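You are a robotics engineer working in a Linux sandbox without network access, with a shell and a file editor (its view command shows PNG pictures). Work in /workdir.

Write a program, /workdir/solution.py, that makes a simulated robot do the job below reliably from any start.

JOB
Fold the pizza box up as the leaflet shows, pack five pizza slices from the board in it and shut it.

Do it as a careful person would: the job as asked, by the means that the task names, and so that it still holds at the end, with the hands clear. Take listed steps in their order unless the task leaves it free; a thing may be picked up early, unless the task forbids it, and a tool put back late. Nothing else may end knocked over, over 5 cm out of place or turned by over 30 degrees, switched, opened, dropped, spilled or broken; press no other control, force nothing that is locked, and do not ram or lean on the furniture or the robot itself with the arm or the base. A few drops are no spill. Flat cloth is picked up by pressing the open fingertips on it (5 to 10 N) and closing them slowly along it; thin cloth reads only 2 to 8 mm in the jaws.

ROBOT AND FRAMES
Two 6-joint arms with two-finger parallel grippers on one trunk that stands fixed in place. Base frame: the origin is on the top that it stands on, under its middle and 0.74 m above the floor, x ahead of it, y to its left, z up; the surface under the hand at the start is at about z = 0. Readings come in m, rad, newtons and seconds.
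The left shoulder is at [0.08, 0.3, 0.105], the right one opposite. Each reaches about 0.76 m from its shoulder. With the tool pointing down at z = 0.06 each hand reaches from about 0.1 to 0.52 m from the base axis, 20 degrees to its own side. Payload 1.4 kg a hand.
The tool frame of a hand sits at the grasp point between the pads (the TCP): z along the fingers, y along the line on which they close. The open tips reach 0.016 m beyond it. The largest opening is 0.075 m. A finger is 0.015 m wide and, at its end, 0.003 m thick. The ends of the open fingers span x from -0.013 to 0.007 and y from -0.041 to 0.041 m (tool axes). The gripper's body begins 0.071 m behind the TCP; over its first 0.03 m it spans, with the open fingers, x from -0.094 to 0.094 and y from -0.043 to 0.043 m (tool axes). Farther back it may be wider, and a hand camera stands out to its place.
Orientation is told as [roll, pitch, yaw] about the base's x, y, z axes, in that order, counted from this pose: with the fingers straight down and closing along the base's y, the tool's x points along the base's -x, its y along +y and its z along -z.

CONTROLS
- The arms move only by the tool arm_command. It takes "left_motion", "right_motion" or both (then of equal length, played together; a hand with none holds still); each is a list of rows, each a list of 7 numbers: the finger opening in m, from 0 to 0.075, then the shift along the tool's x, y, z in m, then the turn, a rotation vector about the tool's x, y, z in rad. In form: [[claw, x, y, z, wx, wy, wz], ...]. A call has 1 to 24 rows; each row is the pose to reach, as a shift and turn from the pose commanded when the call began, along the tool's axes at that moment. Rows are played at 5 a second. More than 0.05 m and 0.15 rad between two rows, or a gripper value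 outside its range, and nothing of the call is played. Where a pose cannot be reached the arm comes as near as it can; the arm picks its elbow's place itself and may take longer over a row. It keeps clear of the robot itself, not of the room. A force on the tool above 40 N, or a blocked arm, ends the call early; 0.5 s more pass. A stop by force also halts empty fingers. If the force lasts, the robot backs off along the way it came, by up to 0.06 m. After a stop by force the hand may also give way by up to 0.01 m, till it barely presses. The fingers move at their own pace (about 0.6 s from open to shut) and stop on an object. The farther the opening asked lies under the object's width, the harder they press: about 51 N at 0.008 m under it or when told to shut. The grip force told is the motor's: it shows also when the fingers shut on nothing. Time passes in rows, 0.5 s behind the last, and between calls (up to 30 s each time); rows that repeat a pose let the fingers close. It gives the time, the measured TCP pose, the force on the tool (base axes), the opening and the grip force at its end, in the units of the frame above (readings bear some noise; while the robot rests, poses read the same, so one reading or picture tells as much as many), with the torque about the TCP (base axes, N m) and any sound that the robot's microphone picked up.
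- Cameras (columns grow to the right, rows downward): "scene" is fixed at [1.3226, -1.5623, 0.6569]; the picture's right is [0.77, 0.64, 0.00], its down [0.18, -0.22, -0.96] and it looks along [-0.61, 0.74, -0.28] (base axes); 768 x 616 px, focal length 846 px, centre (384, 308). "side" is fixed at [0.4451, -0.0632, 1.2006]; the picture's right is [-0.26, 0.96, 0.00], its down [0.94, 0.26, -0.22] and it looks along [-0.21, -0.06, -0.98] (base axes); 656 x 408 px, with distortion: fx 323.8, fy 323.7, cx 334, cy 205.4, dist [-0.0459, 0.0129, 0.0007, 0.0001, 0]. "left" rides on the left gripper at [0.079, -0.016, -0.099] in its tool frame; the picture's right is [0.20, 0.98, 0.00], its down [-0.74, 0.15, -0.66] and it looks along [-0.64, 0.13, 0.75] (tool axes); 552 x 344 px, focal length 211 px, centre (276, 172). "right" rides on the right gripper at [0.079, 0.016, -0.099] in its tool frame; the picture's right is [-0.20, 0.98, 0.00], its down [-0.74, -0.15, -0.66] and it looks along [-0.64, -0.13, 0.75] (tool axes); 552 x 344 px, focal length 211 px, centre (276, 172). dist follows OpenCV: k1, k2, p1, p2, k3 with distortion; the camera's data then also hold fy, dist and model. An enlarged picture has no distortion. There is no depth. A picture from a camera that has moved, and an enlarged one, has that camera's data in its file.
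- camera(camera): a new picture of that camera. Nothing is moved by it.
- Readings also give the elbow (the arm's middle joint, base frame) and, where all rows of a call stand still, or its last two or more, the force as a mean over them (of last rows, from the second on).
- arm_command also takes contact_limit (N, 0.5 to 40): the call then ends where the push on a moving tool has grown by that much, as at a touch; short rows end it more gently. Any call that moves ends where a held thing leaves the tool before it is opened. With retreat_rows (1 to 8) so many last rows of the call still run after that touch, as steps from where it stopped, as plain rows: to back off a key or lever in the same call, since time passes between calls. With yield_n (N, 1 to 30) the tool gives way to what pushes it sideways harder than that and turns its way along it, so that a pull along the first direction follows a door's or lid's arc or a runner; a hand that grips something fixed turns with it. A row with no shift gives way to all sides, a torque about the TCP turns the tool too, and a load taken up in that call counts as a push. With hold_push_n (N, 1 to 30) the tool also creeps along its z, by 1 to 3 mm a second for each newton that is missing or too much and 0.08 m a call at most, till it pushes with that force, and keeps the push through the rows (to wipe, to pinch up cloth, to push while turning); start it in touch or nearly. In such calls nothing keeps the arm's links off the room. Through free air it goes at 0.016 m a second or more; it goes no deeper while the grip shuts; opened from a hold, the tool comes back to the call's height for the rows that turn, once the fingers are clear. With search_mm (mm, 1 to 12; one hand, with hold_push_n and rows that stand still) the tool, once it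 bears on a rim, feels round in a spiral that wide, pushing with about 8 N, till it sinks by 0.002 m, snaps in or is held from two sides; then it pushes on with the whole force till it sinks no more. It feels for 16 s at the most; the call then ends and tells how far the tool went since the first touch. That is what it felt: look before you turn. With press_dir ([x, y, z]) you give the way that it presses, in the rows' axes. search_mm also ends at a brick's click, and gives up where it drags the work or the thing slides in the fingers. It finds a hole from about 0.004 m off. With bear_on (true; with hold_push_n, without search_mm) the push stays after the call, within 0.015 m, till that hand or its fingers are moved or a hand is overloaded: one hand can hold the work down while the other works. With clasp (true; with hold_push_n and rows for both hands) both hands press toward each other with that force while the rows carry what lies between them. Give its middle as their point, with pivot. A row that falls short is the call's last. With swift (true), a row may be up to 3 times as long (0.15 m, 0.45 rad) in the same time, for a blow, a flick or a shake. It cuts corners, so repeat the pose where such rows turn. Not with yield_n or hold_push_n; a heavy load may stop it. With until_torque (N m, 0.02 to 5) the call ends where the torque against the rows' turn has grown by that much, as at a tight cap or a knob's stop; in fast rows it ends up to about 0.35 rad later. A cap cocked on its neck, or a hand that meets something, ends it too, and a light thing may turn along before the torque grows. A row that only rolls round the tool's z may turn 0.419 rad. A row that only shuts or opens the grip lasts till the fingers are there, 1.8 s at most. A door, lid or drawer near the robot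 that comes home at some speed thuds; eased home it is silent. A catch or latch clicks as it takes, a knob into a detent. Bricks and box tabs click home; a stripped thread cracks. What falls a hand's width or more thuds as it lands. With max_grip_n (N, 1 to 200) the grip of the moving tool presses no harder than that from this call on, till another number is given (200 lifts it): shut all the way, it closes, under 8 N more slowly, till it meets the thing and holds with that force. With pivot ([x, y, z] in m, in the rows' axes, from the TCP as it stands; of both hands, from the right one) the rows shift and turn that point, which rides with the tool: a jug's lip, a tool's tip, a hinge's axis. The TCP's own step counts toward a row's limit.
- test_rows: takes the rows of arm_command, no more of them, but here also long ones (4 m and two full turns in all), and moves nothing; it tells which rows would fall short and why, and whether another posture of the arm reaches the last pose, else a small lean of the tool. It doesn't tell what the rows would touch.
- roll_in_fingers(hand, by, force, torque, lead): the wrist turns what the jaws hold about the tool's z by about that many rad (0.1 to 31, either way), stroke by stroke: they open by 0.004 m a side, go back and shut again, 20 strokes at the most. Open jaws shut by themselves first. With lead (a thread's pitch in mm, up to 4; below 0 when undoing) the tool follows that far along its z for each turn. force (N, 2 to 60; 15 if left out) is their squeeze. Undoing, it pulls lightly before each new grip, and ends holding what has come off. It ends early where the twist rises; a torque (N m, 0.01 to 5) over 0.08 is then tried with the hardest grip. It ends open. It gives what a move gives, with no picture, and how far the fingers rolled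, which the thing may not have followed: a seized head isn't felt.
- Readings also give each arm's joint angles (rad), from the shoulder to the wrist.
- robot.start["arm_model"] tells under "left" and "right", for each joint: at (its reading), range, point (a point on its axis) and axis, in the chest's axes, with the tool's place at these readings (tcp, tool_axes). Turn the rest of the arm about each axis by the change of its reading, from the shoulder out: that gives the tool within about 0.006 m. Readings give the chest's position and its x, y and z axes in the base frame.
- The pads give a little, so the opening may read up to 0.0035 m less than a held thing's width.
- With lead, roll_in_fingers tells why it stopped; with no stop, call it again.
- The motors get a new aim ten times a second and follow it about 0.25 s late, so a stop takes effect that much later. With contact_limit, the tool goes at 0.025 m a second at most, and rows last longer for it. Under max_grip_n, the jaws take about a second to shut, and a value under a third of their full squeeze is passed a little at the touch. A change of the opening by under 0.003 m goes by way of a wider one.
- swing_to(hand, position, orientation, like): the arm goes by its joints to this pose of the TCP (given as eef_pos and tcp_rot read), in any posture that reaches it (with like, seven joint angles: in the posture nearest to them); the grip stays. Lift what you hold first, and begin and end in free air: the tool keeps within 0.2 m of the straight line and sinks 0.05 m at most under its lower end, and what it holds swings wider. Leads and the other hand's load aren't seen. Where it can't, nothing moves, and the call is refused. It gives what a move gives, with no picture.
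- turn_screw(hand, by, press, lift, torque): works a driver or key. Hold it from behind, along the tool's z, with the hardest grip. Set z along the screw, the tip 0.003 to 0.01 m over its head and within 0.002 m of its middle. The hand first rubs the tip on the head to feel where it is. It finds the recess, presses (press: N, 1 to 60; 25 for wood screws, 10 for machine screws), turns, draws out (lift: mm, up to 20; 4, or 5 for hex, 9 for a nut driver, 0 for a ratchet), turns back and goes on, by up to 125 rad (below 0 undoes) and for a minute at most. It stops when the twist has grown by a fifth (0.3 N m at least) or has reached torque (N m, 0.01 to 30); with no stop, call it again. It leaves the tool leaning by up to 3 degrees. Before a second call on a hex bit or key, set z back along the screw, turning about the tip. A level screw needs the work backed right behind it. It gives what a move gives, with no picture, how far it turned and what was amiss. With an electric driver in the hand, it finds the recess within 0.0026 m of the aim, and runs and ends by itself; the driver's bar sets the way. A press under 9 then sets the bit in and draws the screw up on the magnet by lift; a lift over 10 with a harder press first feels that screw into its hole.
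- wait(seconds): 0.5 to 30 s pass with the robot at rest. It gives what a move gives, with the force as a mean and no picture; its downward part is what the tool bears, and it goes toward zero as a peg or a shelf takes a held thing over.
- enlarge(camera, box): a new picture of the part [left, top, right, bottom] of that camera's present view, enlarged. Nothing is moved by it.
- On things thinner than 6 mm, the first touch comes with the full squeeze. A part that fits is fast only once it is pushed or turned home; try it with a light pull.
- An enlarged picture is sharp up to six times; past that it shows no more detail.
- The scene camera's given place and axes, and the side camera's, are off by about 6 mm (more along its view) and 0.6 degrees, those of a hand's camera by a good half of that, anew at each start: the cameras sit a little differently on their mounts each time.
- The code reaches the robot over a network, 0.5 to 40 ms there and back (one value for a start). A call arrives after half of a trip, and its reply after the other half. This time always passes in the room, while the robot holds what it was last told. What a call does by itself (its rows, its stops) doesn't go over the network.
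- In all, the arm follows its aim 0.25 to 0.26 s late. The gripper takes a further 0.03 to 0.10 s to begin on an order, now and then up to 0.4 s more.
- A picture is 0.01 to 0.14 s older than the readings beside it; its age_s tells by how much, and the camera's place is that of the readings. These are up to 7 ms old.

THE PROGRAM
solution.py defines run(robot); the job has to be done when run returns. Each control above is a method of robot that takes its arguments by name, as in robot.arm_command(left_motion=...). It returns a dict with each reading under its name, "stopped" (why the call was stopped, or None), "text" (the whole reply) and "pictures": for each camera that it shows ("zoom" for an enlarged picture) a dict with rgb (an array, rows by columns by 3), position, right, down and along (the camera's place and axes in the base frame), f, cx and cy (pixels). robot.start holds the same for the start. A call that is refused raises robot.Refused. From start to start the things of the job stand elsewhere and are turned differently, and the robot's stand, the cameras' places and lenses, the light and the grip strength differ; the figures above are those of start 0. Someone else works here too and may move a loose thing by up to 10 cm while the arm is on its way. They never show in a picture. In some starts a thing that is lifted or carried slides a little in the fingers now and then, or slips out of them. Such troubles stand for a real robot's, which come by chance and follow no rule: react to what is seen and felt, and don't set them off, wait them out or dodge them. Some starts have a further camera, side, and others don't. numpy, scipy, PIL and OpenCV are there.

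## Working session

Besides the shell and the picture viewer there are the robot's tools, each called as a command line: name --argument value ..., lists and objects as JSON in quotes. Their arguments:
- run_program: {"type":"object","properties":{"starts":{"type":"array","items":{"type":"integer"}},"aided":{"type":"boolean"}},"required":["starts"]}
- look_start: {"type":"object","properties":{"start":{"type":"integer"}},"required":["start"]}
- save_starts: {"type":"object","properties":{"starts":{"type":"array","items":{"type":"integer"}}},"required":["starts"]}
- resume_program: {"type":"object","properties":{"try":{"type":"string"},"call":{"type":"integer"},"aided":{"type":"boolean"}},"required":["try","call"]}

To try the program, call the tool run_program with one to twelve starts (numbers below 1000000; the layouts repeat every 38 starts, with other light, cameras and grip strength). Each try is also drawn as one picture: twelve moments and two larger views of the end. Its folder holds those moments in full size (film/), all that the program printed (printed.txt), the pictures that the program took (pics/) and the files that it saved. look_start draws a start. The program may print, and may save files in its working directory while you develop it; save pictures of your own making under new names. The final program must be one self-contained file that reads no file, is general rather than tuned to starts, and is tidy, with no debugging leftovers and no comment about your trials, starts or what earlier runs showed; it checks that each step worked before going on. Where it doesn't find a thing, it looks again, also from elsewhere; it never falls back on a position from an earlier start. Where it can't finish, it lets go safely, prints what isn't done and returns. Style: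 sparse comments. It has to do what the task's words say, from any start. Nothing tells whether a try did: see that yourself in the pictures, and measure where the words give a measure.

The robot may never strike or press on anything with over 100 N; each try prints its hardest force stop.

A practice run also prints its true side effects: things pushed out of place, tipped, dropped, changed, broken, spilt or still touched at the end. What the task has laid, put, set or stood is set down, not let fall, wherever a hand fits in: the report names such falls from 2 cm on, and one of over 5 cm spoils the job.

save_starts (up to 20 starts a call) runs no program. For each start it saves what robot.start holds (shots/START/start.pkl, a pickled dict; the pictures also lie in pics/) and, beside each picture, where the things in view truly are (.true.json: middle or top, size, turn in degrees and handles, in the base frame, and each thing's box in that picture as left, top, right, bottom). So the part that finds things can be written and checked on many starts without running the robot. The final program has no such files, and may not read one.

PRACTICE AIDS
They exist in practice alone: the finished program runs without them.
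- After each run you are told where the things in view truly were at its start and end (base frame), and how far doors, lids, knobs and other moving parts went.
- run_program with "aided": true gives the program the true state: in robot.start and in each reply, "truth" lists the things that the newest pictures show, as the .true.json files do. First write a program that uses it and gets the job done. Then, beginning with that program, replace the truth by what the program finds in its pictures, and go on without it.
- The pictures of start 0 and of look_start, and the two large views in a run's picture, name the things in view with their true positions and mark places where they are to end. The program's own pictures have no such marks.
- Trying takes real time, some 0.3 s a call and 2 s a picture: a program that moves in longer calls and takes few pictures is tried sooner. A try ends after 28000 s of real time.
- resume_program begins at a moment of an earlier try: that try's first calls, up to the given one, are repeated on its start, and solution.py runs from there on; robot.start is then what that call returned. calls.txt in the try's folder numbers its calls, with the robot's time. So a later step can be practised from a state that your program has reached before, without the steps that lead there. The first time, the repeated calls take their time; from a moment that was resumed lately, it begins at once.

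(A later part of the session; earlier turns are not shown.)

View /workdir/pics/m.png

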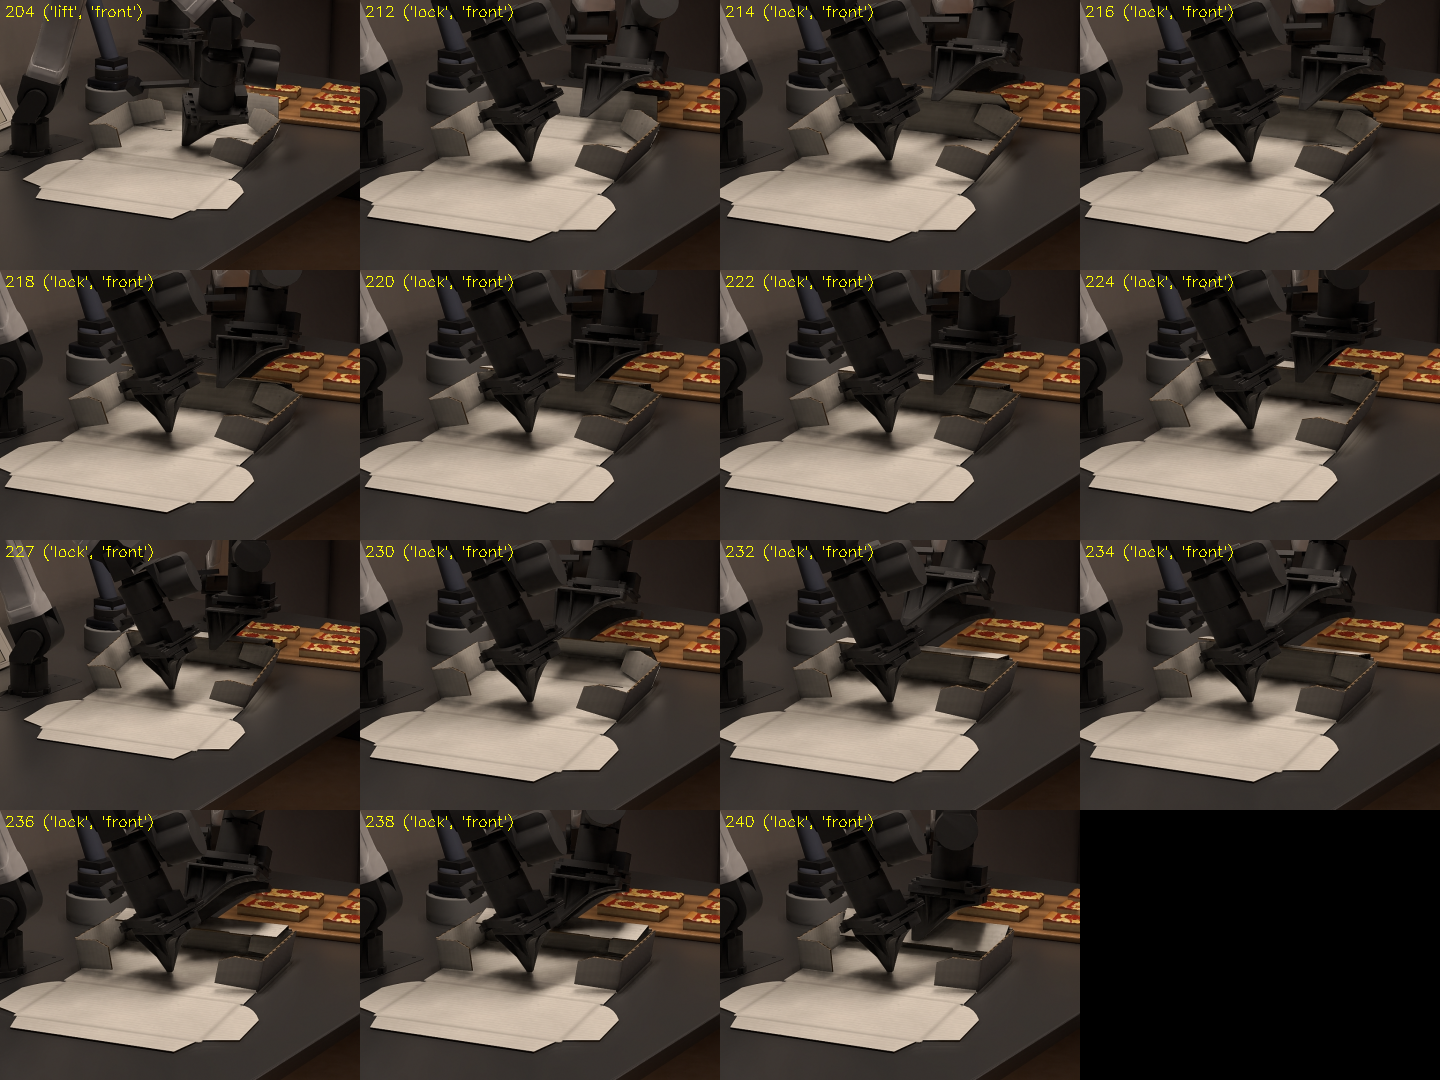

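```bash
cd /workdir; wc -l src/*.py; cat src/geom.py src/card.py
```

```text
   31 src/body.py
   82 src/card.py
   10 src/dbg.py
  261 src/dev.py
   19 src/e17.py
   20 src/e18.py
   82 src/geom.py
   81 src/jobs.py
   96 src/kin.py
  236 src/ops.py
  331 src/plan.py
  150 src/rig.py
   33 src/site.py
  104 src/space.py
  321 src/world.py
 1857 total
import functools
import itertools
import math

import cv2
import numpy as np
from scipy import linalg, ndimage, optimize, sparse, spatial
from scipy.sparse import csgraph
from scipy.spatial.transform import Rotation

X, Y, Z = np.eye(3)
DOWN = np.diag([-1.0, 1.0, -1.0])
rad, deg = math.radians, math.degrees


def vec(*a):
    return np.array(a, float)


def unit(v):
    return v / np.linalg.norm(v)


def turn(axis, angle):
    return Rotation.from_rotvec(np.asarray(axis, float) * angle).as_matrix()


def rotvec(R):
    return Rotation.from_matrix(R).as_rotvec()


def pose(p=(0, 0, 0), R=None):
    T = np.eye(4)
    T[:3, 3] = p
    if R is not None:
        T[:3, :3] = R
    return T


def inv(T):
    return pose(-T[:3, :3].T @ T[:3, 3], T[:3, :3].T)


def apply(T, p):
    p = np.asarray(p, float)
    return p @ np.swapaxes(T[..., :3, :3], -1, -2) + (T[..., :3, 3] if p.ndim == 1 else T[..., None, :3, 3])


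def about(point, axis, angle):
    R = turn(axis, angle)
    return pose(point - R @ point, R)


def shifted(T, d):
    return pose(T[:3, 3] + d, T[:3, :3])


def blend(A, B, s):
    w = rotvec(B[:3, :3] @ A[:3, :3].T)
    return pose(A[:3, 3] + s * (B[:3, 3] - A[:3, 3]), turn(w, s) @ A[:3, :3])


def gap(A, B):
    return np.linalg.norm(A[:3, 3] - B[:3, 3]), np.linalg.norm(rotvec(B[:3, :3] @ A[:3, :3].T))


def wrap(a):
    return (a + math.pi) % (2 * math.pi) - math.pi


def flat_pose(x, y, yaw):
    return pose((x, y, 0), turn(Z, yaw))


def yaw_of(T):
    return math.atan2(T[1, 0], T[0, 0])


def axes(z, y):
    z = unit(np.asarray(z, float))
    y = unit(y - (y @ z) * z)
    return np.column_stack([np.cross(y, z), y, z])


# The blank in its own frame, in mm: x runs from the lid to the front wall, y across, z up.
THICK = 0.003


def _mirror(half):
    return half + [(x, -y) for x, y in reversed(half)]


def _panels():
    rows = [
        ('base', None, (0, 0), Z, _mirror([(-79, 126.5), (79, 126.5)])),
        ('front', 'base', (79, 0), -Y, _mirror([(79, 127.9), (128.1, 127.9)])),
        ('rim', 'front', (128.1, 0), -Y, _mirror([(128.1, 123.7), (134.8, 123.7)])),
        ('inner', 'rim', (134.8, 0), -Y, _mirror([(134.8, 123.7), (181.8, 120.5), (181.8, 87.3), (184.9, 85.3),
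                                                  (184.9, 54.7), (181.8, 52.7)])),
        ('back', 'base', (-79, 0), Y, _mirror([(-128.2, 126.7), (-79, 126.7)])),
        ('lid', 'back', (-128.2, 0), Y, _mirror([(-276.2, 122.5), (-128.2, 122.5)])),
        ('flap', 'lid', (-276.2, 0), Y, _mirror([(-317.5, 104.5), (-276.2, 116.5)])),
    ]
    for s, t in ((1, '+'), (-1, '-')):
        for name, parent, (x, y), axis, outline in [
            ('side', 'base', (0, 126.5), s * X, [(-76.4, 126.5), (-76.4, 175.7), (76.4, 175.7), (76.4, 126.5)]),
            ('ear', 'side' + t, (75.8, 0), -Y, [(75.8, 130.6), (75.8, 173.9), (115.4, 173.9), (135.5, 163.9), (135.5, 130.6)]),
            ('heel', 'side' + t, (-75.8, 0), Y, [(-132.2, 130.6), (-132.2, 163.9), (-112.4, 173.9), (-75.8, 173.9), (-75.8, 130.6)]),
            ('wing', 'lid', (0, 122.2), s * X, [(-269.5, 122.2), (-260, 163.3), (-180, 163.3), (-162.3, 154.6), (-145.8, 141.7),
                                                (-136, 130.5), (-134.3, 122.2)]),
        ]:
            rows.append((name + t, parent, (x, s * y), axis, [(a, s * b) for a, b in outline][::s]))
    return {name: dict(parent=parent, point=vec(x / 1000, y / 1000, THICK / 2), axis=axis, outline=np.array(outline) / 1000)
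            for name, parent, (x, y), axis, outline in rows}


PANELS = _panels()
NAMES = list(PANELS)
FOLDS = NAMES[1:]
SLOTS = [np.array([(70, 51.8 * s), (74.8, 51.8 * s), (74.8, 88.6 * s), (70, 88.6 * s)])[::s] / 1000 for s in (1, -1)]


def panel_frames(folds):
    """Where each panel's flat coordinates lie in the box frame, for these fold angles (rad)."""
    out = {'base': np.eye(4)}
    for name in FOLDS:
        p = PANELS[name]
        out[name] = out[p['parent']] @ about(p['point'], p['axis'], folds.get(name, 0.0))
    return out


def inside(outline, xy):
    a, b = outline, np.roll(outline, -1, 0)
    x, y = xy[:, :1], xy[:, 1:2]
    rise = np.where(b[:, 1] == a[:, 1], 1e-12, b[:, 1] - a[:, 1])
    cross = ((a[:, 1] > y) != (b[:, 1] > y)) & (x < a[:, 0] + (y - a[:, 1]) * (b[:, 0] - a[:, 0]) / rise)
    return cross.sum(1) % 2 == 1


def _edge_marks(step=0.005):
    """Points along all cuts and creases: panel, place, outward normal, and the fold that a crease belongs to."""
    marks = []
    for i, (name, p) in enumerate(PANELS.items()):
        others = [n for n in FOLDS if n == name or PANELS[n]['parent'] == name]
        for outline in [p['outline']] + (SLOTS if name == 'base' else []):
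            for a, b in zip(outline, np.roll(outline, -1, 0)):
                length = np.linalg.norm(b - a)
                normal = vec(a[1] - b[1], b[0] - a[0]) / length
                n = round(length / step)
                for k in range(n):
                    m = a + (b - a) * (k + 0.5) / n
                    fold = -1
                    for o in others:
                        q = PANELS[o]
                        near = abs(np.cross(q['axis'], vec(*m, 0) - q['point'])[2]) < 0.001
                        partner = PANELS[q['parent'] if o == name else o]['outline']
                        if near and inside(partner, (m + 0.0015 * normal)[None])[0]:
                            fold = FOLDS.index(o)
                    marks.append((i, *m, *normal, fold))
    marks = np.array(marks)
    return marks[:, 0].astype(int), marks[:, 1:3], marks[:, 3:5], marks[:, 5].astype(int)


MARK_PANEL, MARK_XY, MARK_NORMAL, MARK_FOLD = _edge_marks()
```

```bash
cd /workdir; cat src/ops.py
```

```text
# The ways to work the card, all in the box's frame. Angles are in degrees here.
WIDTH = {'side': 0.0492, 'wing': 0.0411, 'flap': 0.0413, 'inner': 0.0537}
PLACES = {'side': (0, -0.04, 0.04), 'wing': (-0.215, -0.235, -0.195), 'flap': (0, -0.04, 0.04, -0.08, 0.08),
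          'inner': (0, -0.035, 0.035)}


def kind(name):
    return name.rstrip('+-')


def sign(name):
    return -1 if name[-1] == '-' else 1


def frames_at(angles):
    return panel_frames({name: rad(a) for name, a in angles.items()})


def span(a, b, step):
    return np.linspace(a, b, 2 + int(abs(b - a) / step))


def toward(angle):
    return vec(math.cos(rad(angle)), 0, math.sin(rad(angle)))


def behind(edge, spot, normal):
    """Where a fingertip has to be to bear on a panel at the spot, or with its pad on the panel's edge."""
    return spot - max(0, (spot - edge) @ normal) * normal


class Move:
    """Steps played in one go. With feel, a touch-down; with alone, the other hand lets go first. It leaves these angles."""

    def __init__(self, *steps, feel=None, alone=False, leaves=None, **options):
        self.steps, self.feel, self.alone, self.leaves, self.options = steps, feel, alone, leaves or {}, options


class Way:
    """One way to do a job: its moves, what speaks against it, the spots that need the table under them, and the card's sweep."""

    def __init__(self, *moves, cost=0.0, ground=(), sweep=()):
        self.moves, self.cost, self.ground, self.sweep = moves, cost, np.reshape(ground, (-1, 3)), np.reshape(sweep, (-1, 4))
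        self.steps = [s for m in moves for s in m.steps]
        self.Ts = np.array([s.T for s in self.steps])
        self.spans = np.array([s.span for s in self.steps])
        self.held = sum(len(m.steps) for m in itertools.takewhile(lambda m: not m.alone, moves))


class Crease:
    """A place on a crease that lies on the table, with one fingertip inside of it and one outside."""

    def __init__(self, name, s, flip):
        panel = PANELS['rim' if name == 'inner' else name]
        self.along, self.out = panel['axis'], np.cross(Z, panel['axis'])
        self.point = panel['point'] * (1, 1, 0) + s * np.abs(self.along)
        self.width, self.flip = WIDTH[kind(name)], flip

    def step(self, inside, roll, width, jaw=None, press=0, lift=0.0, push=0):
        anchor = self.point - inside * self.out + (THICK + lift) * Z
        R = turn(self.along, rad(roll)) @ axes(-Z, self.flip * self.out)
        return Step(tip_pose(anchor, R, -self.flip * width / 2), width if jaw is None else jaw, -press * Z - push * self.out, anchor, width)

    def across(self, inside, roll, bite):
        s = min(0.99, (inside * math.sin(rad(roll)) + bite) / self.width)
        return inside * math.cos(rad(roll)) + self.width * math.sqrt(1 - s * s)


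def lever(name, s, flip, rest, top=48):
    """One fingertip pins the card inside the crease; the other squeezes the panel's edge and rolls it up."""
    c = Crease(name, s, flip)
    inside, bite = 0.018, 0.0 if rest < 6 else c.width * math.sin(rad(rest))
    first = 0 if bite else -3
    push, slow = OPT.get('push', 6), OPT.get('slow', 8) * (not bite)

    def rolled(roll, press, push=0):
        return c.step(inside, roll, c.across(inside, roll, bite), 0, press, push=push)

    last = c.across(inside, top, bite)
    return Way(Move(c.step(inside, first, OPEN, lift=0.02 + bite)),
               Move(c.step(inside, first, OPEN), feel=(0, -flip * OPEN / 2, TIP)),
               Move(rolled(first, 8, push / 2), pace=0.003, rest=2, max_grip_n=7),
               Move(*[rolled(first + k, 20, push) for k in range(slow + 1)],
                    *[rolled(r, 22 - r / 6, push * (1 - r / top)) for r in np.linspace(first + slow, top, 8)[1:]],
                    max_grip_n=OPT.get('grip', 12), rest=1),
               Move(c.step(inside, top, last, OPEN, 3), c.step(inside, top - 10, OPEN, lift=0.004), c.step(inside, 15, OPEN, lift=0.01),
                    c.step(0.01, 0, OPEN, lift=0.06)),
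               ground=[c.point - inside * c.out, c.point + c.width * c.out])


def overfold(name, s, flip, rest, top, seconds):
    """Pinches a raised panel and holds it well past upright, so that it stays up."""
    c = Crease(name, s, flip)
    wide = c.width * max(0, math.cos(rad(rest))) + 0.018
    pinch = c.step(0.0015, 0, THICK, 0, lift=0.007 if top < 50 else 0.014)

    def rolled(r, jaw=0):
        return Step(about(c.point + THICK / 2 * Z, c.along, rad(r)) @ pinch.T, jaw)

    return Way(Move(c.step(0.007, 0, wide, lift=c.width + 0.01)),
               Move(c.step(0.007, 0, wide, lift=0.005), rest=1),
               Move(c.step(0.007, 0, wide, 0, lift=0.005), pinch, pace=0.005, rest=2, max_grip_n=30),
               Move(*map(rolled, span(0, top, 8)[1:]), rest=5 * seconds, max_grip_n=200),
               Move(*map(rolled, span(top, 0, 8)[1:]), *[c.step(0.007, 0, 0.03, lift=z) for z in (0.007, 0.007, c.width + 0.01)]),
               ground=[c.point])


def turn_ear(name, flip, angles, first, top):
    """Pinches an ear from above and turns it in about its crease."""
    side, end = PANELS[name]['parent'], np.sign(PANELS[name]['point'][0])

    def at(s, e, jaw=0, lift=0.0, facing=None):
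        F = frames_at({side: s, name: e})[name]
        G = frames_at({side: 85, name: e if facing is None else facing})[name]
        tip = apply(F, (end * 0.112, sign(name) * 0.154, THICK / 2)) + lift * Z
        return Step(tip_pose(tip, axes(-sign(name) * G[:3, 1], flip * G[:3, 2])), jaw)

    rest = max(first, min(top, 0.59 * top - 1))
    return Way(Move(at(angles[side], angles[name], 0.044, 0.034, first)),
               Move(at(angles[side], angles[name], 0.044, 0, first), rest=1),
               Move(at(85, first), rest=2, max_grip_n=40),
               Move(*[at(85, e) for e in span(first, top, 8)[1:]], rest=5),
               Move(*[at(85, e) for e in span(top, rest, 8)[1:]], at(85, rest, 0.04), at(81, rest, 0.04), at(81, rest, 0.04, 0.034)),
               cost=(first - angles[name]) / 40 + (150 - top) / 30)


def lift_front(s, flip, front, curl, top=50):
    """Pinches the standing inner wall and lifts the front wall by it."""
    def at(f, total, jaw=0, back=0.0):
        tip = vec(0.079, s, THICK / 2) + 0.0491 * toward(f) + (0.02 + back) * toward(total)
        return Step(tip_pose(tip, axes(-toward(total), flip * toward(total - 90))), jaw)

    first, rest = front + curl, 0.59 * (top - 15)
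    return Way(Move(at(front, first, 0.044, 0.045)),
               Move(at(front, first, 0.044), rest=1),
               Move(at(front, first), rest=2, max_grip_n=40),
               Move(*[at(f, first + 0.7 * (f - front)) for f in span(front, top, 6)[1:]], rest=5),
               Move(at(rest, rest + curl - 5), *[at(rest, rest + curl - 5, 0.04, back) for back in (0, 0, 0.045)], pace=0.02),
               ground=[vec(0.07, s, 0)])


def lock_front(s, flip, front, curl, tilt=32):
    """The outer finger raises the front wall; the inner finger then folds the inner wall down till the tabs click."""
    hinge = vec(0.079, s, THICK / 2)

    def step(outer, tilt, width, push=0, press=0, jaw=None):
        R = axes(toward(270 - tilt), flip * toward(-tilt))
        return Step(tip_pose(outer, R, flip * width / 2), width if jaw is None else jaw, -push * X - press * Z, outer, width)

    def outer_tip(f):
        face = hinge + THICK / 2 * toward(f - 90)
        tip = behind(face + 0.0505 * toward(f), face + np.interp(f, (45, 90), (0.028, 0.045)) * toward(f), toward(180 - tilt))
        return tip + max(0, 0.003 - tip[2]) * Z

    def folding(total):
        rim = hinge + 0.0491 * Z + 0.0067 * toward(min(total, 180))
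        inner = rim + 0.036 * toward(total) + THICK / 2 * toward(total - 90)
        outer = vec(0.0805, s, min(0.046, inner[2] - 0.004 * (270 - total) / 20))
        d = inner - outer
        return step(outer, min(tilt, deg(math.atan2(d[2], -d[0]))), np.linalg.norm(d), 4, 5)

    home, start = vec(0.0805, s, 0.015), outer_tip(front) + 0.01 * X
    return Way(Move(step(start + 0.06 * toward(90 - tilt), tilt, OPEN)),
               Move(step(start, tilt, OPEN), rest=1),
               Move(*[step(outer_tip(f), tilt, OPEN, 2 + f / 20) for f in span(front, 91, 8)], pace=0.006, rest=1),
               Move(step(vec(0.0805, s, 0.046), tilt, 0.05, 6), rest=2),
               Move(*map(folding, span(90 + curl + 10, 215, 8)), rest=1),
               Move(*map(folding, span(215, 262, 8)), rest=1),
               Move(step(home, 0, 0.01, jaw=0), rest=4),
               Move(*[step(home + 0.008 * X + z * Z, 0, 0.03) for z in (0, 0, 0.05)]),
               ground=[vec(0.07, s, 0)])


def lid_angles(total):
    back = min(0.88 * total, 87)
    return {'back': back, 'lid': total - back}


@functools.cache
def lid_sweep(top):
    points = []
    for total in span(0, top, 10):
        frames = frames_at({**lid_angles(total), 'flap': 75, 'wing+': 85, 'wing-': 85})
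        points += [apply(frames[n], np.insert(MARK_XY[MARK_PANEL == NAMES.index(n)][::4], 2, 0, 1)) for n in ('lid', 'flap', 'wing+', 'wing-')]
    return np.insert(np.vstack(points), 3, 0.008, 1)


def raise_lid(wing, flip, first, top, pitches):
    """Pinches a wing lightly, so that it can turn in the fingers, and raises the back wall and the lid by it."""
    def at(total, jaw=0, back=0.0):
        pin = apply(frames_at({**lid_angles(total), wing: 88})[wing], (-0.213, sign(wing) * 0.15, THICK / 2))
        up = toward(90 - np.interp(total, (0, top), pitches))
        return Step(tip_pose(pin + (back - 0.009) * up, axes(-up, flip * Y)), jaw)

    rest = max(first, 0.5 * (top - 25))
    return Way(Move(at(first, 0.04, 0.04)),
               Move(at(first, 0.04), rest=1),
               Move(at(first), rest=3, max_grip_n=15),
               Move(*map(at, span(first, top, 6)[1:]), rest=10, leaves=lid_angles(top)),
               Move(*map(at, span(top, rest, 8)[1:]), at(rest, 0.036), at(rest, 0.036), at(rest, 0.036, 0.05), leaves=lid_angles(rest)),
               cost=(85 - top) / 25 + abs(pitches[0]) / 100, sweep=lid_sweep(top))


def shut_lid(s, flip, first, tilts, lean):
    """The rear finger swings the lid over; the front finger steers the flap in behind the front wall."""
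    def lid_spot(total, reach):
        return apply(frames_at(lid_angles(total))['lid'], (-0.1282 - reach, s, 0))

    def step(rear, tilt, width=OPEN, force=(0, 0, 0)):
        R = turn(X, -flip * rad(lean)) @ turn(Y, -rad(tilt)) @ axes(-Z, flip * X)
        return Step(tip_pose(rear, R, -flip * width / 2), width, force, rear)

    def pushing(total, force=2, off=0.0):
        tilt = np.interp(total, (40, 100, 150), (tilts[0], tilts[1], 0))
        rear = behind(lid_spot(total, 0.1495), lid_spot(total, np.interp(total, (60, 95), (0.123, 0.1))), toward(tilt))
        rear -= np.interp(total, (0, 60), (0.012, 0)) * Z
        return step(rear + max(0, 0.004 - rear[2]) * Z - off * X, tilt, force=force * toward(90 - total))

    def steering(total, front, height):
        rear = lid_spot(total, 0.1)
        d = vec(front, s, height) - rear
        return step(rear, deg(math.atan2(d[2], d[0])), np.linalg.norm(d), (-2, 0, -2))

    near, top = pushing(first, 0, 0.02), lid_spot(181, 0.1)
    return Way(Move(Step(shifted(near.T, -0.05 * near.T[:3, 2]), OPEN)),
               Move(near, rest=1),
               Move(*map(pushing, span(first, 118, 6)), pace=0.02, leaves=lid_angles(118)),
               Move(*map(pushing, span(118, 155, 6)[1:]), pace=0.015, alone=True),
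               Move(steering(157, 0.085, 0.07), steering(159, 0.072, 0.066), steering(160, 0.061, 0.066), pace=0.005, rest=2),
               Move(steering(165, 0.061, 0.061), steering(169, 0.064, 0.059), pace=0.004, rest=1),
               Move(step(lid_spot(170, 0.1), 0, force=-3 * Z), step(top, 0, force=-8 * Z), pace=0.004, rest=OPT.get('stay', 25)),
               Move(step(top + 0.012 * Z, 0), pace=0.003, rest=2),
               Move(step(top + 0.05 * Z, 0), leaves=lid_angles(180)),
               cost=abs(lean) / 40 + abs(s) * 10 + (25 - tilts[0]) / 40, sweep=lid_sweep(118))
```

```bash
cd /workdir; cat src/rig.py src/body.py src/site.py src/jobs.py
```

```text
STIFFNESS = vec(200, 220, 220, 12, 11, 10)
OPEN = 0.075


class Snag(Exception):
    """A move that did not go as planned."""


def other(hand):
    return HANDS[1 - HANDS.index(hand)]


def tip_pose(point, R, side=0.0):
    """The tool pose that puts the fingertips' middle (or the spot `side` along the tool's y) at the point."""
    return pose(point - R @ vec(0, side, TIP), R)


class Step:
    """One aim of a hand: true tool pose, opening asked, a force to exert at a point, and the opening expected."""

    def __init__(self, T, jaw, force=(0, 0, 0), at=None, span=None):
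        self.T, self.jaw, self.span = T, jaw, jaw if span is None else span
        at = apply(T, (0, 0, TIP)) if at is None else at
        self.wrench = np.r_[force, np.cross(at - T[:3, 3], force)]

    def placed(self, frame):
        out = Step(frame @ self.T, self.jaw, span=self.span)
        out.wrench = (self.wrench.reshape(2, 3) @ frame[:3, :3].T).ravel()
        return out


class Rig:
    """Moves the hands in true coordinates, allowing for the arms' errors and softness."""

    def __init__(self, robot):
        self.robot, self.now = robot, robot.start
        self.lenses = {name: View(name, picture, None) for name, picture in robot.start['pictures'].items()}
        self.world = World(robot.start)
        self.command, self.aim, self.synced = {}, {}, {}
        for hand in HANDS:
            self.rebase(hand, min(OPEN, self.now[hand + '_width']))

    def call(self, name, **args):
        reply = getattr(self.robot, name)(**args)
        if 'left_eef_pos' in reply:
            self.now = reply
        return reply

    def tool(self, hand):
        return self.world.tool(hand, self.now)

    def width(self, hand):
        return self.now[hand + '_width']

    def posture(self, hand, T=None):
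        return self.world.chain[hand].joints([self.aim[hand].T if T is None else T])[0][0]

    def balls(self, hand):
        return arm_balls(self.world.chain[hand], self.posture(hand), self.width(hand))

    def rebase(self, hand, jaw):
        self.command[hand], self.aim[hand], self.synced[hand] = read_pose(self.now, hand), Step(self.tool(hand), jaw), False

    def motor_poses(self, hand, steps):
        chain = self.world.chain[hand]
        out = []
        for step, q in zip(steps, self.world.motor_joints(hand, [s.T for s in steps])):
            if step.wrench.any():
                q = q + chain.jacobian(q).T @ step.wrench / STIFFNESS
            out.append(chain.forward(np.clip(q, chain.range[:, 0] + 0.03, chain.range[:, 1] - 0.03)))
        return out

    def between(self, hand, steps, pace, twist):
        """Fills in rows between the steps, so that none is longer than pace (m) and twist (rad)."""
        out, a = [], self.aim[hand]
        for b in steps:
            jaw = a.jaw if abs(b.jaw - a.jaw) < 0.0032 and b.jaw > 0 else b.jaw
            d, angle = gap(a.T, b.T)
            n = max(1, math.ceil(max(d / pace, angle / twist, np.abs(b.wrench - a.wrench)[:3].max() / 5) - 0.01))
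            for s in np.arange(1, n + 1) / n:
                out.append(Step(blend(a.T, b.T, s), jaw))
                out[-1].wrench = a.wrench + s * (b.wrench - a.wrench)
            a = out[-1]
        return out

    def move(self, hand, *steps, pace=0.03, twist=0.145, rest=0, **options):
        rows = self.between(hand, steps, pace, twist)
        rows += rows[-1:] * rest
        aims, last = [], self.command[hand]
        for row, T in zip(rows, self.motor_poses(hand, rows)):
            d, angle = gap(last, T)
            n = max(1, math.ceil(max(d / 0.049, angle / 0.149)))
            aims += [(blend(last, T, k / n), row) for k in range(1, n + 1)]
            last = T
        for k in range(0, len(aims), 24):
            part = aims[k:k + 24]
            shifts = [inv(self.command[hand]) @ T for T, _ in part]
            motion = [[float(np.clip(row.jaw, 0, OPEN)), *D[:3, 3].tolist(), *rotvec(D[:3, :3]).tolist()]
                      for D, (_, row) in zip(shifts, part)]
            reply = self.call('arm_command', **{hand + '_motion': motion}, **options)
            self.command[hand], self.aim[hand] = part[-1]
            if reply['stopped'] or any('out of reach' in key for key in reply):
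                for h in HANDS if reply['stopped'] else [hand]:
                    self.rebase(h, self.aim[h].jaw)
                raise Snag(reply['stopped'] or 'out of reach')

    def swing(self, hand, T):
        M = self.motor_poses(hand, [Step(T, 0)])[0]
        like = np.insert(self.posture(hand, M), 2, 0).tolist()
        orientation = Rotation.from_matrix(M[:3, :3] @ DOWN).as_euler('xyz').tolist()
        try:
            reply = self.call('swing_to', hand=hand, position=M[:3, 3].tolist(), orientation=orientation, like=like)
        except self.robot.Refused as refusal:
            raise Snag(str(refusal))
        if reply['stopped']:
            self.rebase(hand, self.aim[hand].jaw)
            raise Snag(reply['stopped'])
        self.command[hand], self.aim[hand], self.synced[hand] = M, Step(T, self.aim[hand].jaw), True

    def feel(self, hand, step, spot, height, stay=0):
        """Touches down with this spot of the tool on something of known height. Gives the error that remains."""
        self.move(hand, Step(shifted(step.T, 0.006 * Z), step.jaw), rest=1)
        free = self.now[hand + '_force'][2]
        for dz in np.arange(0, -0.022, -0.003):
            self.move(hand, Step(shifted(step.T, dz * Z), step.jaw, -7 * Z), pace=0.004, rest=1)
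            push = self.now[hand + '_force'][2] - free
            if push > 3.5:
                break
        else:
            raise Snag('nothing under the finger')
        height -= 0.00015 * push
        self.world.felt(hand, self.now, spot, height, 0.0007)
        here = self.tool(hand)
        self.aim[hand] = Step(here, step.jaw, -7 * Z)
        for force in (10, 14, 18, 22):
            if self.now[hand + '_force'][2] - free < stay:
                self.move(hand, Step(here, step.jaw, -force * Z), rest=1)
        return apply(here, spot)[2] - height

    def view(self, camera, around=None, half=0.3):
        if around is None:
            return View(camera, self.call('camera', camera=camera)['pictures'][camera], self.now)
        whole = self.lenses[camera]
        centre, depth = whole.project(self.world.eye(whole), np.asarray(around, float))
        size = np.minimum(whole.size, whole.size / whole.size[0] * 2 * half * whole.f / depth)
        corner = np.clip(centre - size / 2, 0, whole.size - size)
        box = [int(a) for a in (*corner, *(corner + size))]
        return View(camera, self.call('enlarge', camera=camera, box=box)['pictures']['zoom'], self.now)


HANDS = ('left', 'right')
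TIP = 0.016
# Convex pieces of one finger, closed, on the tool's +y side, and of the gripper's body (tool axes).
FINGER = [np.array([(x, y, z) for x0, x1, t, z in piece for x in (x0, x1) for y in (0, t)]) / 1000 for piece in (
    [(-4, 6, 3, 16), (-27, 7, 8, -8)], [(-27, 7, 8, -8), (-52, 7, 17, -32)], [(-52, 7, 17, -32), (-92, 7, 24, -43), (-92, 7, 24, -56)])]


def block(lo, hi):
    return np.array([(x, y, z) for x in (lo[0], hi[0]) for y in (lo[1], hi[1]) for z in (lo[2], hi[2])], float)


RAIL, MOTOR, MOUNT = (block(*corners) for corners in GRIPPER[1:])
POST = [(vec(0, 0, 0.005), vec(0, 0, 0.07), 0.05), (vec(0, 0, 0.07), vec(-0.16, 0, 0.62), 0.025)]


def finger_pieces(opening):
    return [(p + (0, opening / 2, 0)) * (1, s, 1) for p in FINGER for s in (1, -1)]


def arm_capsules(chain, q):
    p = [apply(T, a) for T, a in zip(chain.frames(q), chain.point)]
    wrist = apply(chain.forward(q), chain.wrist)
    return [(p[0] * (1, 1, 0), p[0], 0.042), (p[0], p[1], 0.052), (p[1], p[2], 0.04), (p[2], p[2] + 0.3 * (p[3] - p[2]), 0.065),
            (p[2], p[3], 0.055), (p[3], wrist, 0.045), (wrist, wrist + 1.6 * (p[4] - wrist), 0.042)]


def capsule_hull(a, b, r):
    ball = np.vstack([np.eye(3), -np.eye(3), block(-np.ones(3), np.ones(3)) / 3 ** 0.5]) * r * 1.15
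    return np.vstack([a + ball, b + ball])


BOARD = vec(0.1175, 0.15, 0.012)
SLICE = vec(0.021, 0.0525, 0.02)


def outside(frame, half, xy):
    """The distance of points from a rectangle on the table; below zero inside it."""
    d = np.abs((xy[..., :2] - frame[:2, 3]) @ frame[:2, :2]) - half[:2]
    return np.linalg.norm(np.maximum(d, 0), axis=-1) + np.minimum(d.max(-1), 0)


class Site:
    """The table and what stands on it besides the box."""

    def __init__(self, table, half, board, slices):
        self.table, self.half, self.board, self.slices = table, half, board, slices

    def slabs(self):
        return [(self.board, BOARD * (-1, -1, 0), BOARD)] + [(T, SLICE * (-1, -1, 0), SLICE) for T in self.slices]

    def support(self, xy):
        return -outside(self.table, self.half, xy)

    def room(self, xy, height):
        """The free distance around points of the card that are at this height."""
        free = outside(self.board, BOARD, xy) if height < 0.05 else np.ones(len(xy))
        behind = xy[:, 0] - 0.08 + np.maximum(0, 0.42 - np.abs(xy[:, 1]))
        free = np.minimum(free, behind)
        if height > 0.008:
            for foot in ((0.06, 0.3), (0.06, -0.3), (0, 0)):
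                free = np.minimum(free, np.linalg.norm(xy - foot, axis=1) - 0.06)
        return free

OPT = {}


BASE_SPOTS = [(u, v) for u in (-0.045, 0, 0.04) for v in (-0.07, 0, 0.07)]
FLAT_SPOTS = BASE_SPOTS + [(u, v) for u in (-0.18, -0.105, 0.105, 0.155) for v in (-0.06, 0, 0.06)]


def crease_ways(make, name, *args):
    return lambda: [make(name, s, flip, *args) for s in PLACES[kind(name)] for flip in (1, -1)]


def ear_ways(name, angles, tops):
    now = angles[name]
    return lambda: [turn_ear(name, flip, angles, now + ahead, top) for flip in (1, -1) for ahead in (0, 20) for top in tops
                    if 0.59 * (top - 15) > now + 8]


def front_ways(make, *args):
    return lambda: [make(s, flip, *args) for s in PLACES['inner'] for flip in (1, -1)]


def lid_ways(now):
    return lambda: [raise_lid(wing, flip, now, top, pitches) for wing in ('wing+', 'wing-') for flip, top, pitches in (
        (1, 85, (0, 45)), (1, 85, (20, 45)), (1, 65, (0, 25)), (1, 65, (-15, 25)), (1, 65, (20, 25)), (-1, 65, (0, 50)), (-1, 65, (20, 50)))]


def shut_ways(now):
    return lambda: [shut_lid(s, flip, now, tilts, lean) for s in (0, 0.05, -0.05) for flip in (1, -1) for tilts in ((25, 25), (25, 0), (12, 0))
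                    for lean in (0, 25)]


def coming_jobs(angles):
    """What is left to do, in the leaflet's order, with the angles that each job is expected to meet."""
    a, jobs = dict(angles), []

    def add(name, rank, make, busy, hold=None, **after):
        jobs.append(Job(name, rank, a, after, make, busy, hold))
        a.update(after)

    def raise_panel(name, rank, busy, enough, top, seconds=3):
        def rest():
            return a[name] + a['rim'] * (name == 'inner')

        if rest() < OPT.get('pried', 22):
            add(('pry', name), rank, crease_ways(lever, name, rest()), busy, **{name: 30})
        if rest() < enough:
            add(('overfold', name), rank, crease_ways(overfold, name, rest(), top, seconds), busy, **{name: enough + 6})

    if a['front'] < 80 or a['rim'] + a['inner'] < 165:
        for s in '+-':
            raise_panel('side' + s, 0, [n + s for n in ('side', 'ear', 'heel')], 66, 45)
        for name in ('ear+', 'ear-', 'heel+', 'heel-'):
            busy = [n + name[-1] for n in ('side', kind(name))]
            if a[name] < 25:
                add(('turn', name), 1, ear_ways(name, dict(a), (145, 125, 95, 70)), busy, FLAT_SPOTS, **{name: 35})
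            if a[name] < 58:
                add(('finish', name), 1, ear_ways(name, dict(a), (145, 125)), busy, FLAT_SPOTS, **{name: 68})
        raise_panel('inner', 2, ['front', 'rim', 'inner'], 55, 45, 2)
        curl, wall = a['rim'] + a['inner'], ['front', 'rim', 'inner', 'ear+', 'ear-']
        if a['front'] < 10:
            add(('lift', 'front'), 3, front_ways(lift_front, a['front'], curl), wall, BASE_SPOTS[3:], front=20)
        add(('lock', 'front'), 3, front_ways(lock_front, a['front'], curl), wall, BASE_SPOTS, **dict.fromkeys(wall + ['side+', 'side-'], 90))
    if a['lid'] < 30:
        for name in ('wing+', 'wing-'):
            raise_panel(name, 4, [name], 76, *OPT.get('wing', (56, 4)))
        raise_panel('flap', 4, ['flap'], *OPT.get('flap', (66, 45, 1)))
    top = ['back', 'lid', 'flap', 'wing+', 'wing-']
    if a['back'] + a['lid'] < 12:
        add(('raise', 'lid'), 5, lid_ways(a['back'] + a['lid']), top, BASE_SPOTS, back=25)
    if a['back'] + a['lid'] < 172:
        add(('shut', 'lid'), 7, shut_ways(a['back'] + a['lid']), top + ['front', 'rim', 'inner'], 'wall', back=90, lid=90)
    return jobs


def ready_jobs(jobs):
    first = {}
    for job in jobs:
        if job.rank == jobs[0].rank:
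            first.setdefault(job.name[1], job)
    return list(first.values())
```

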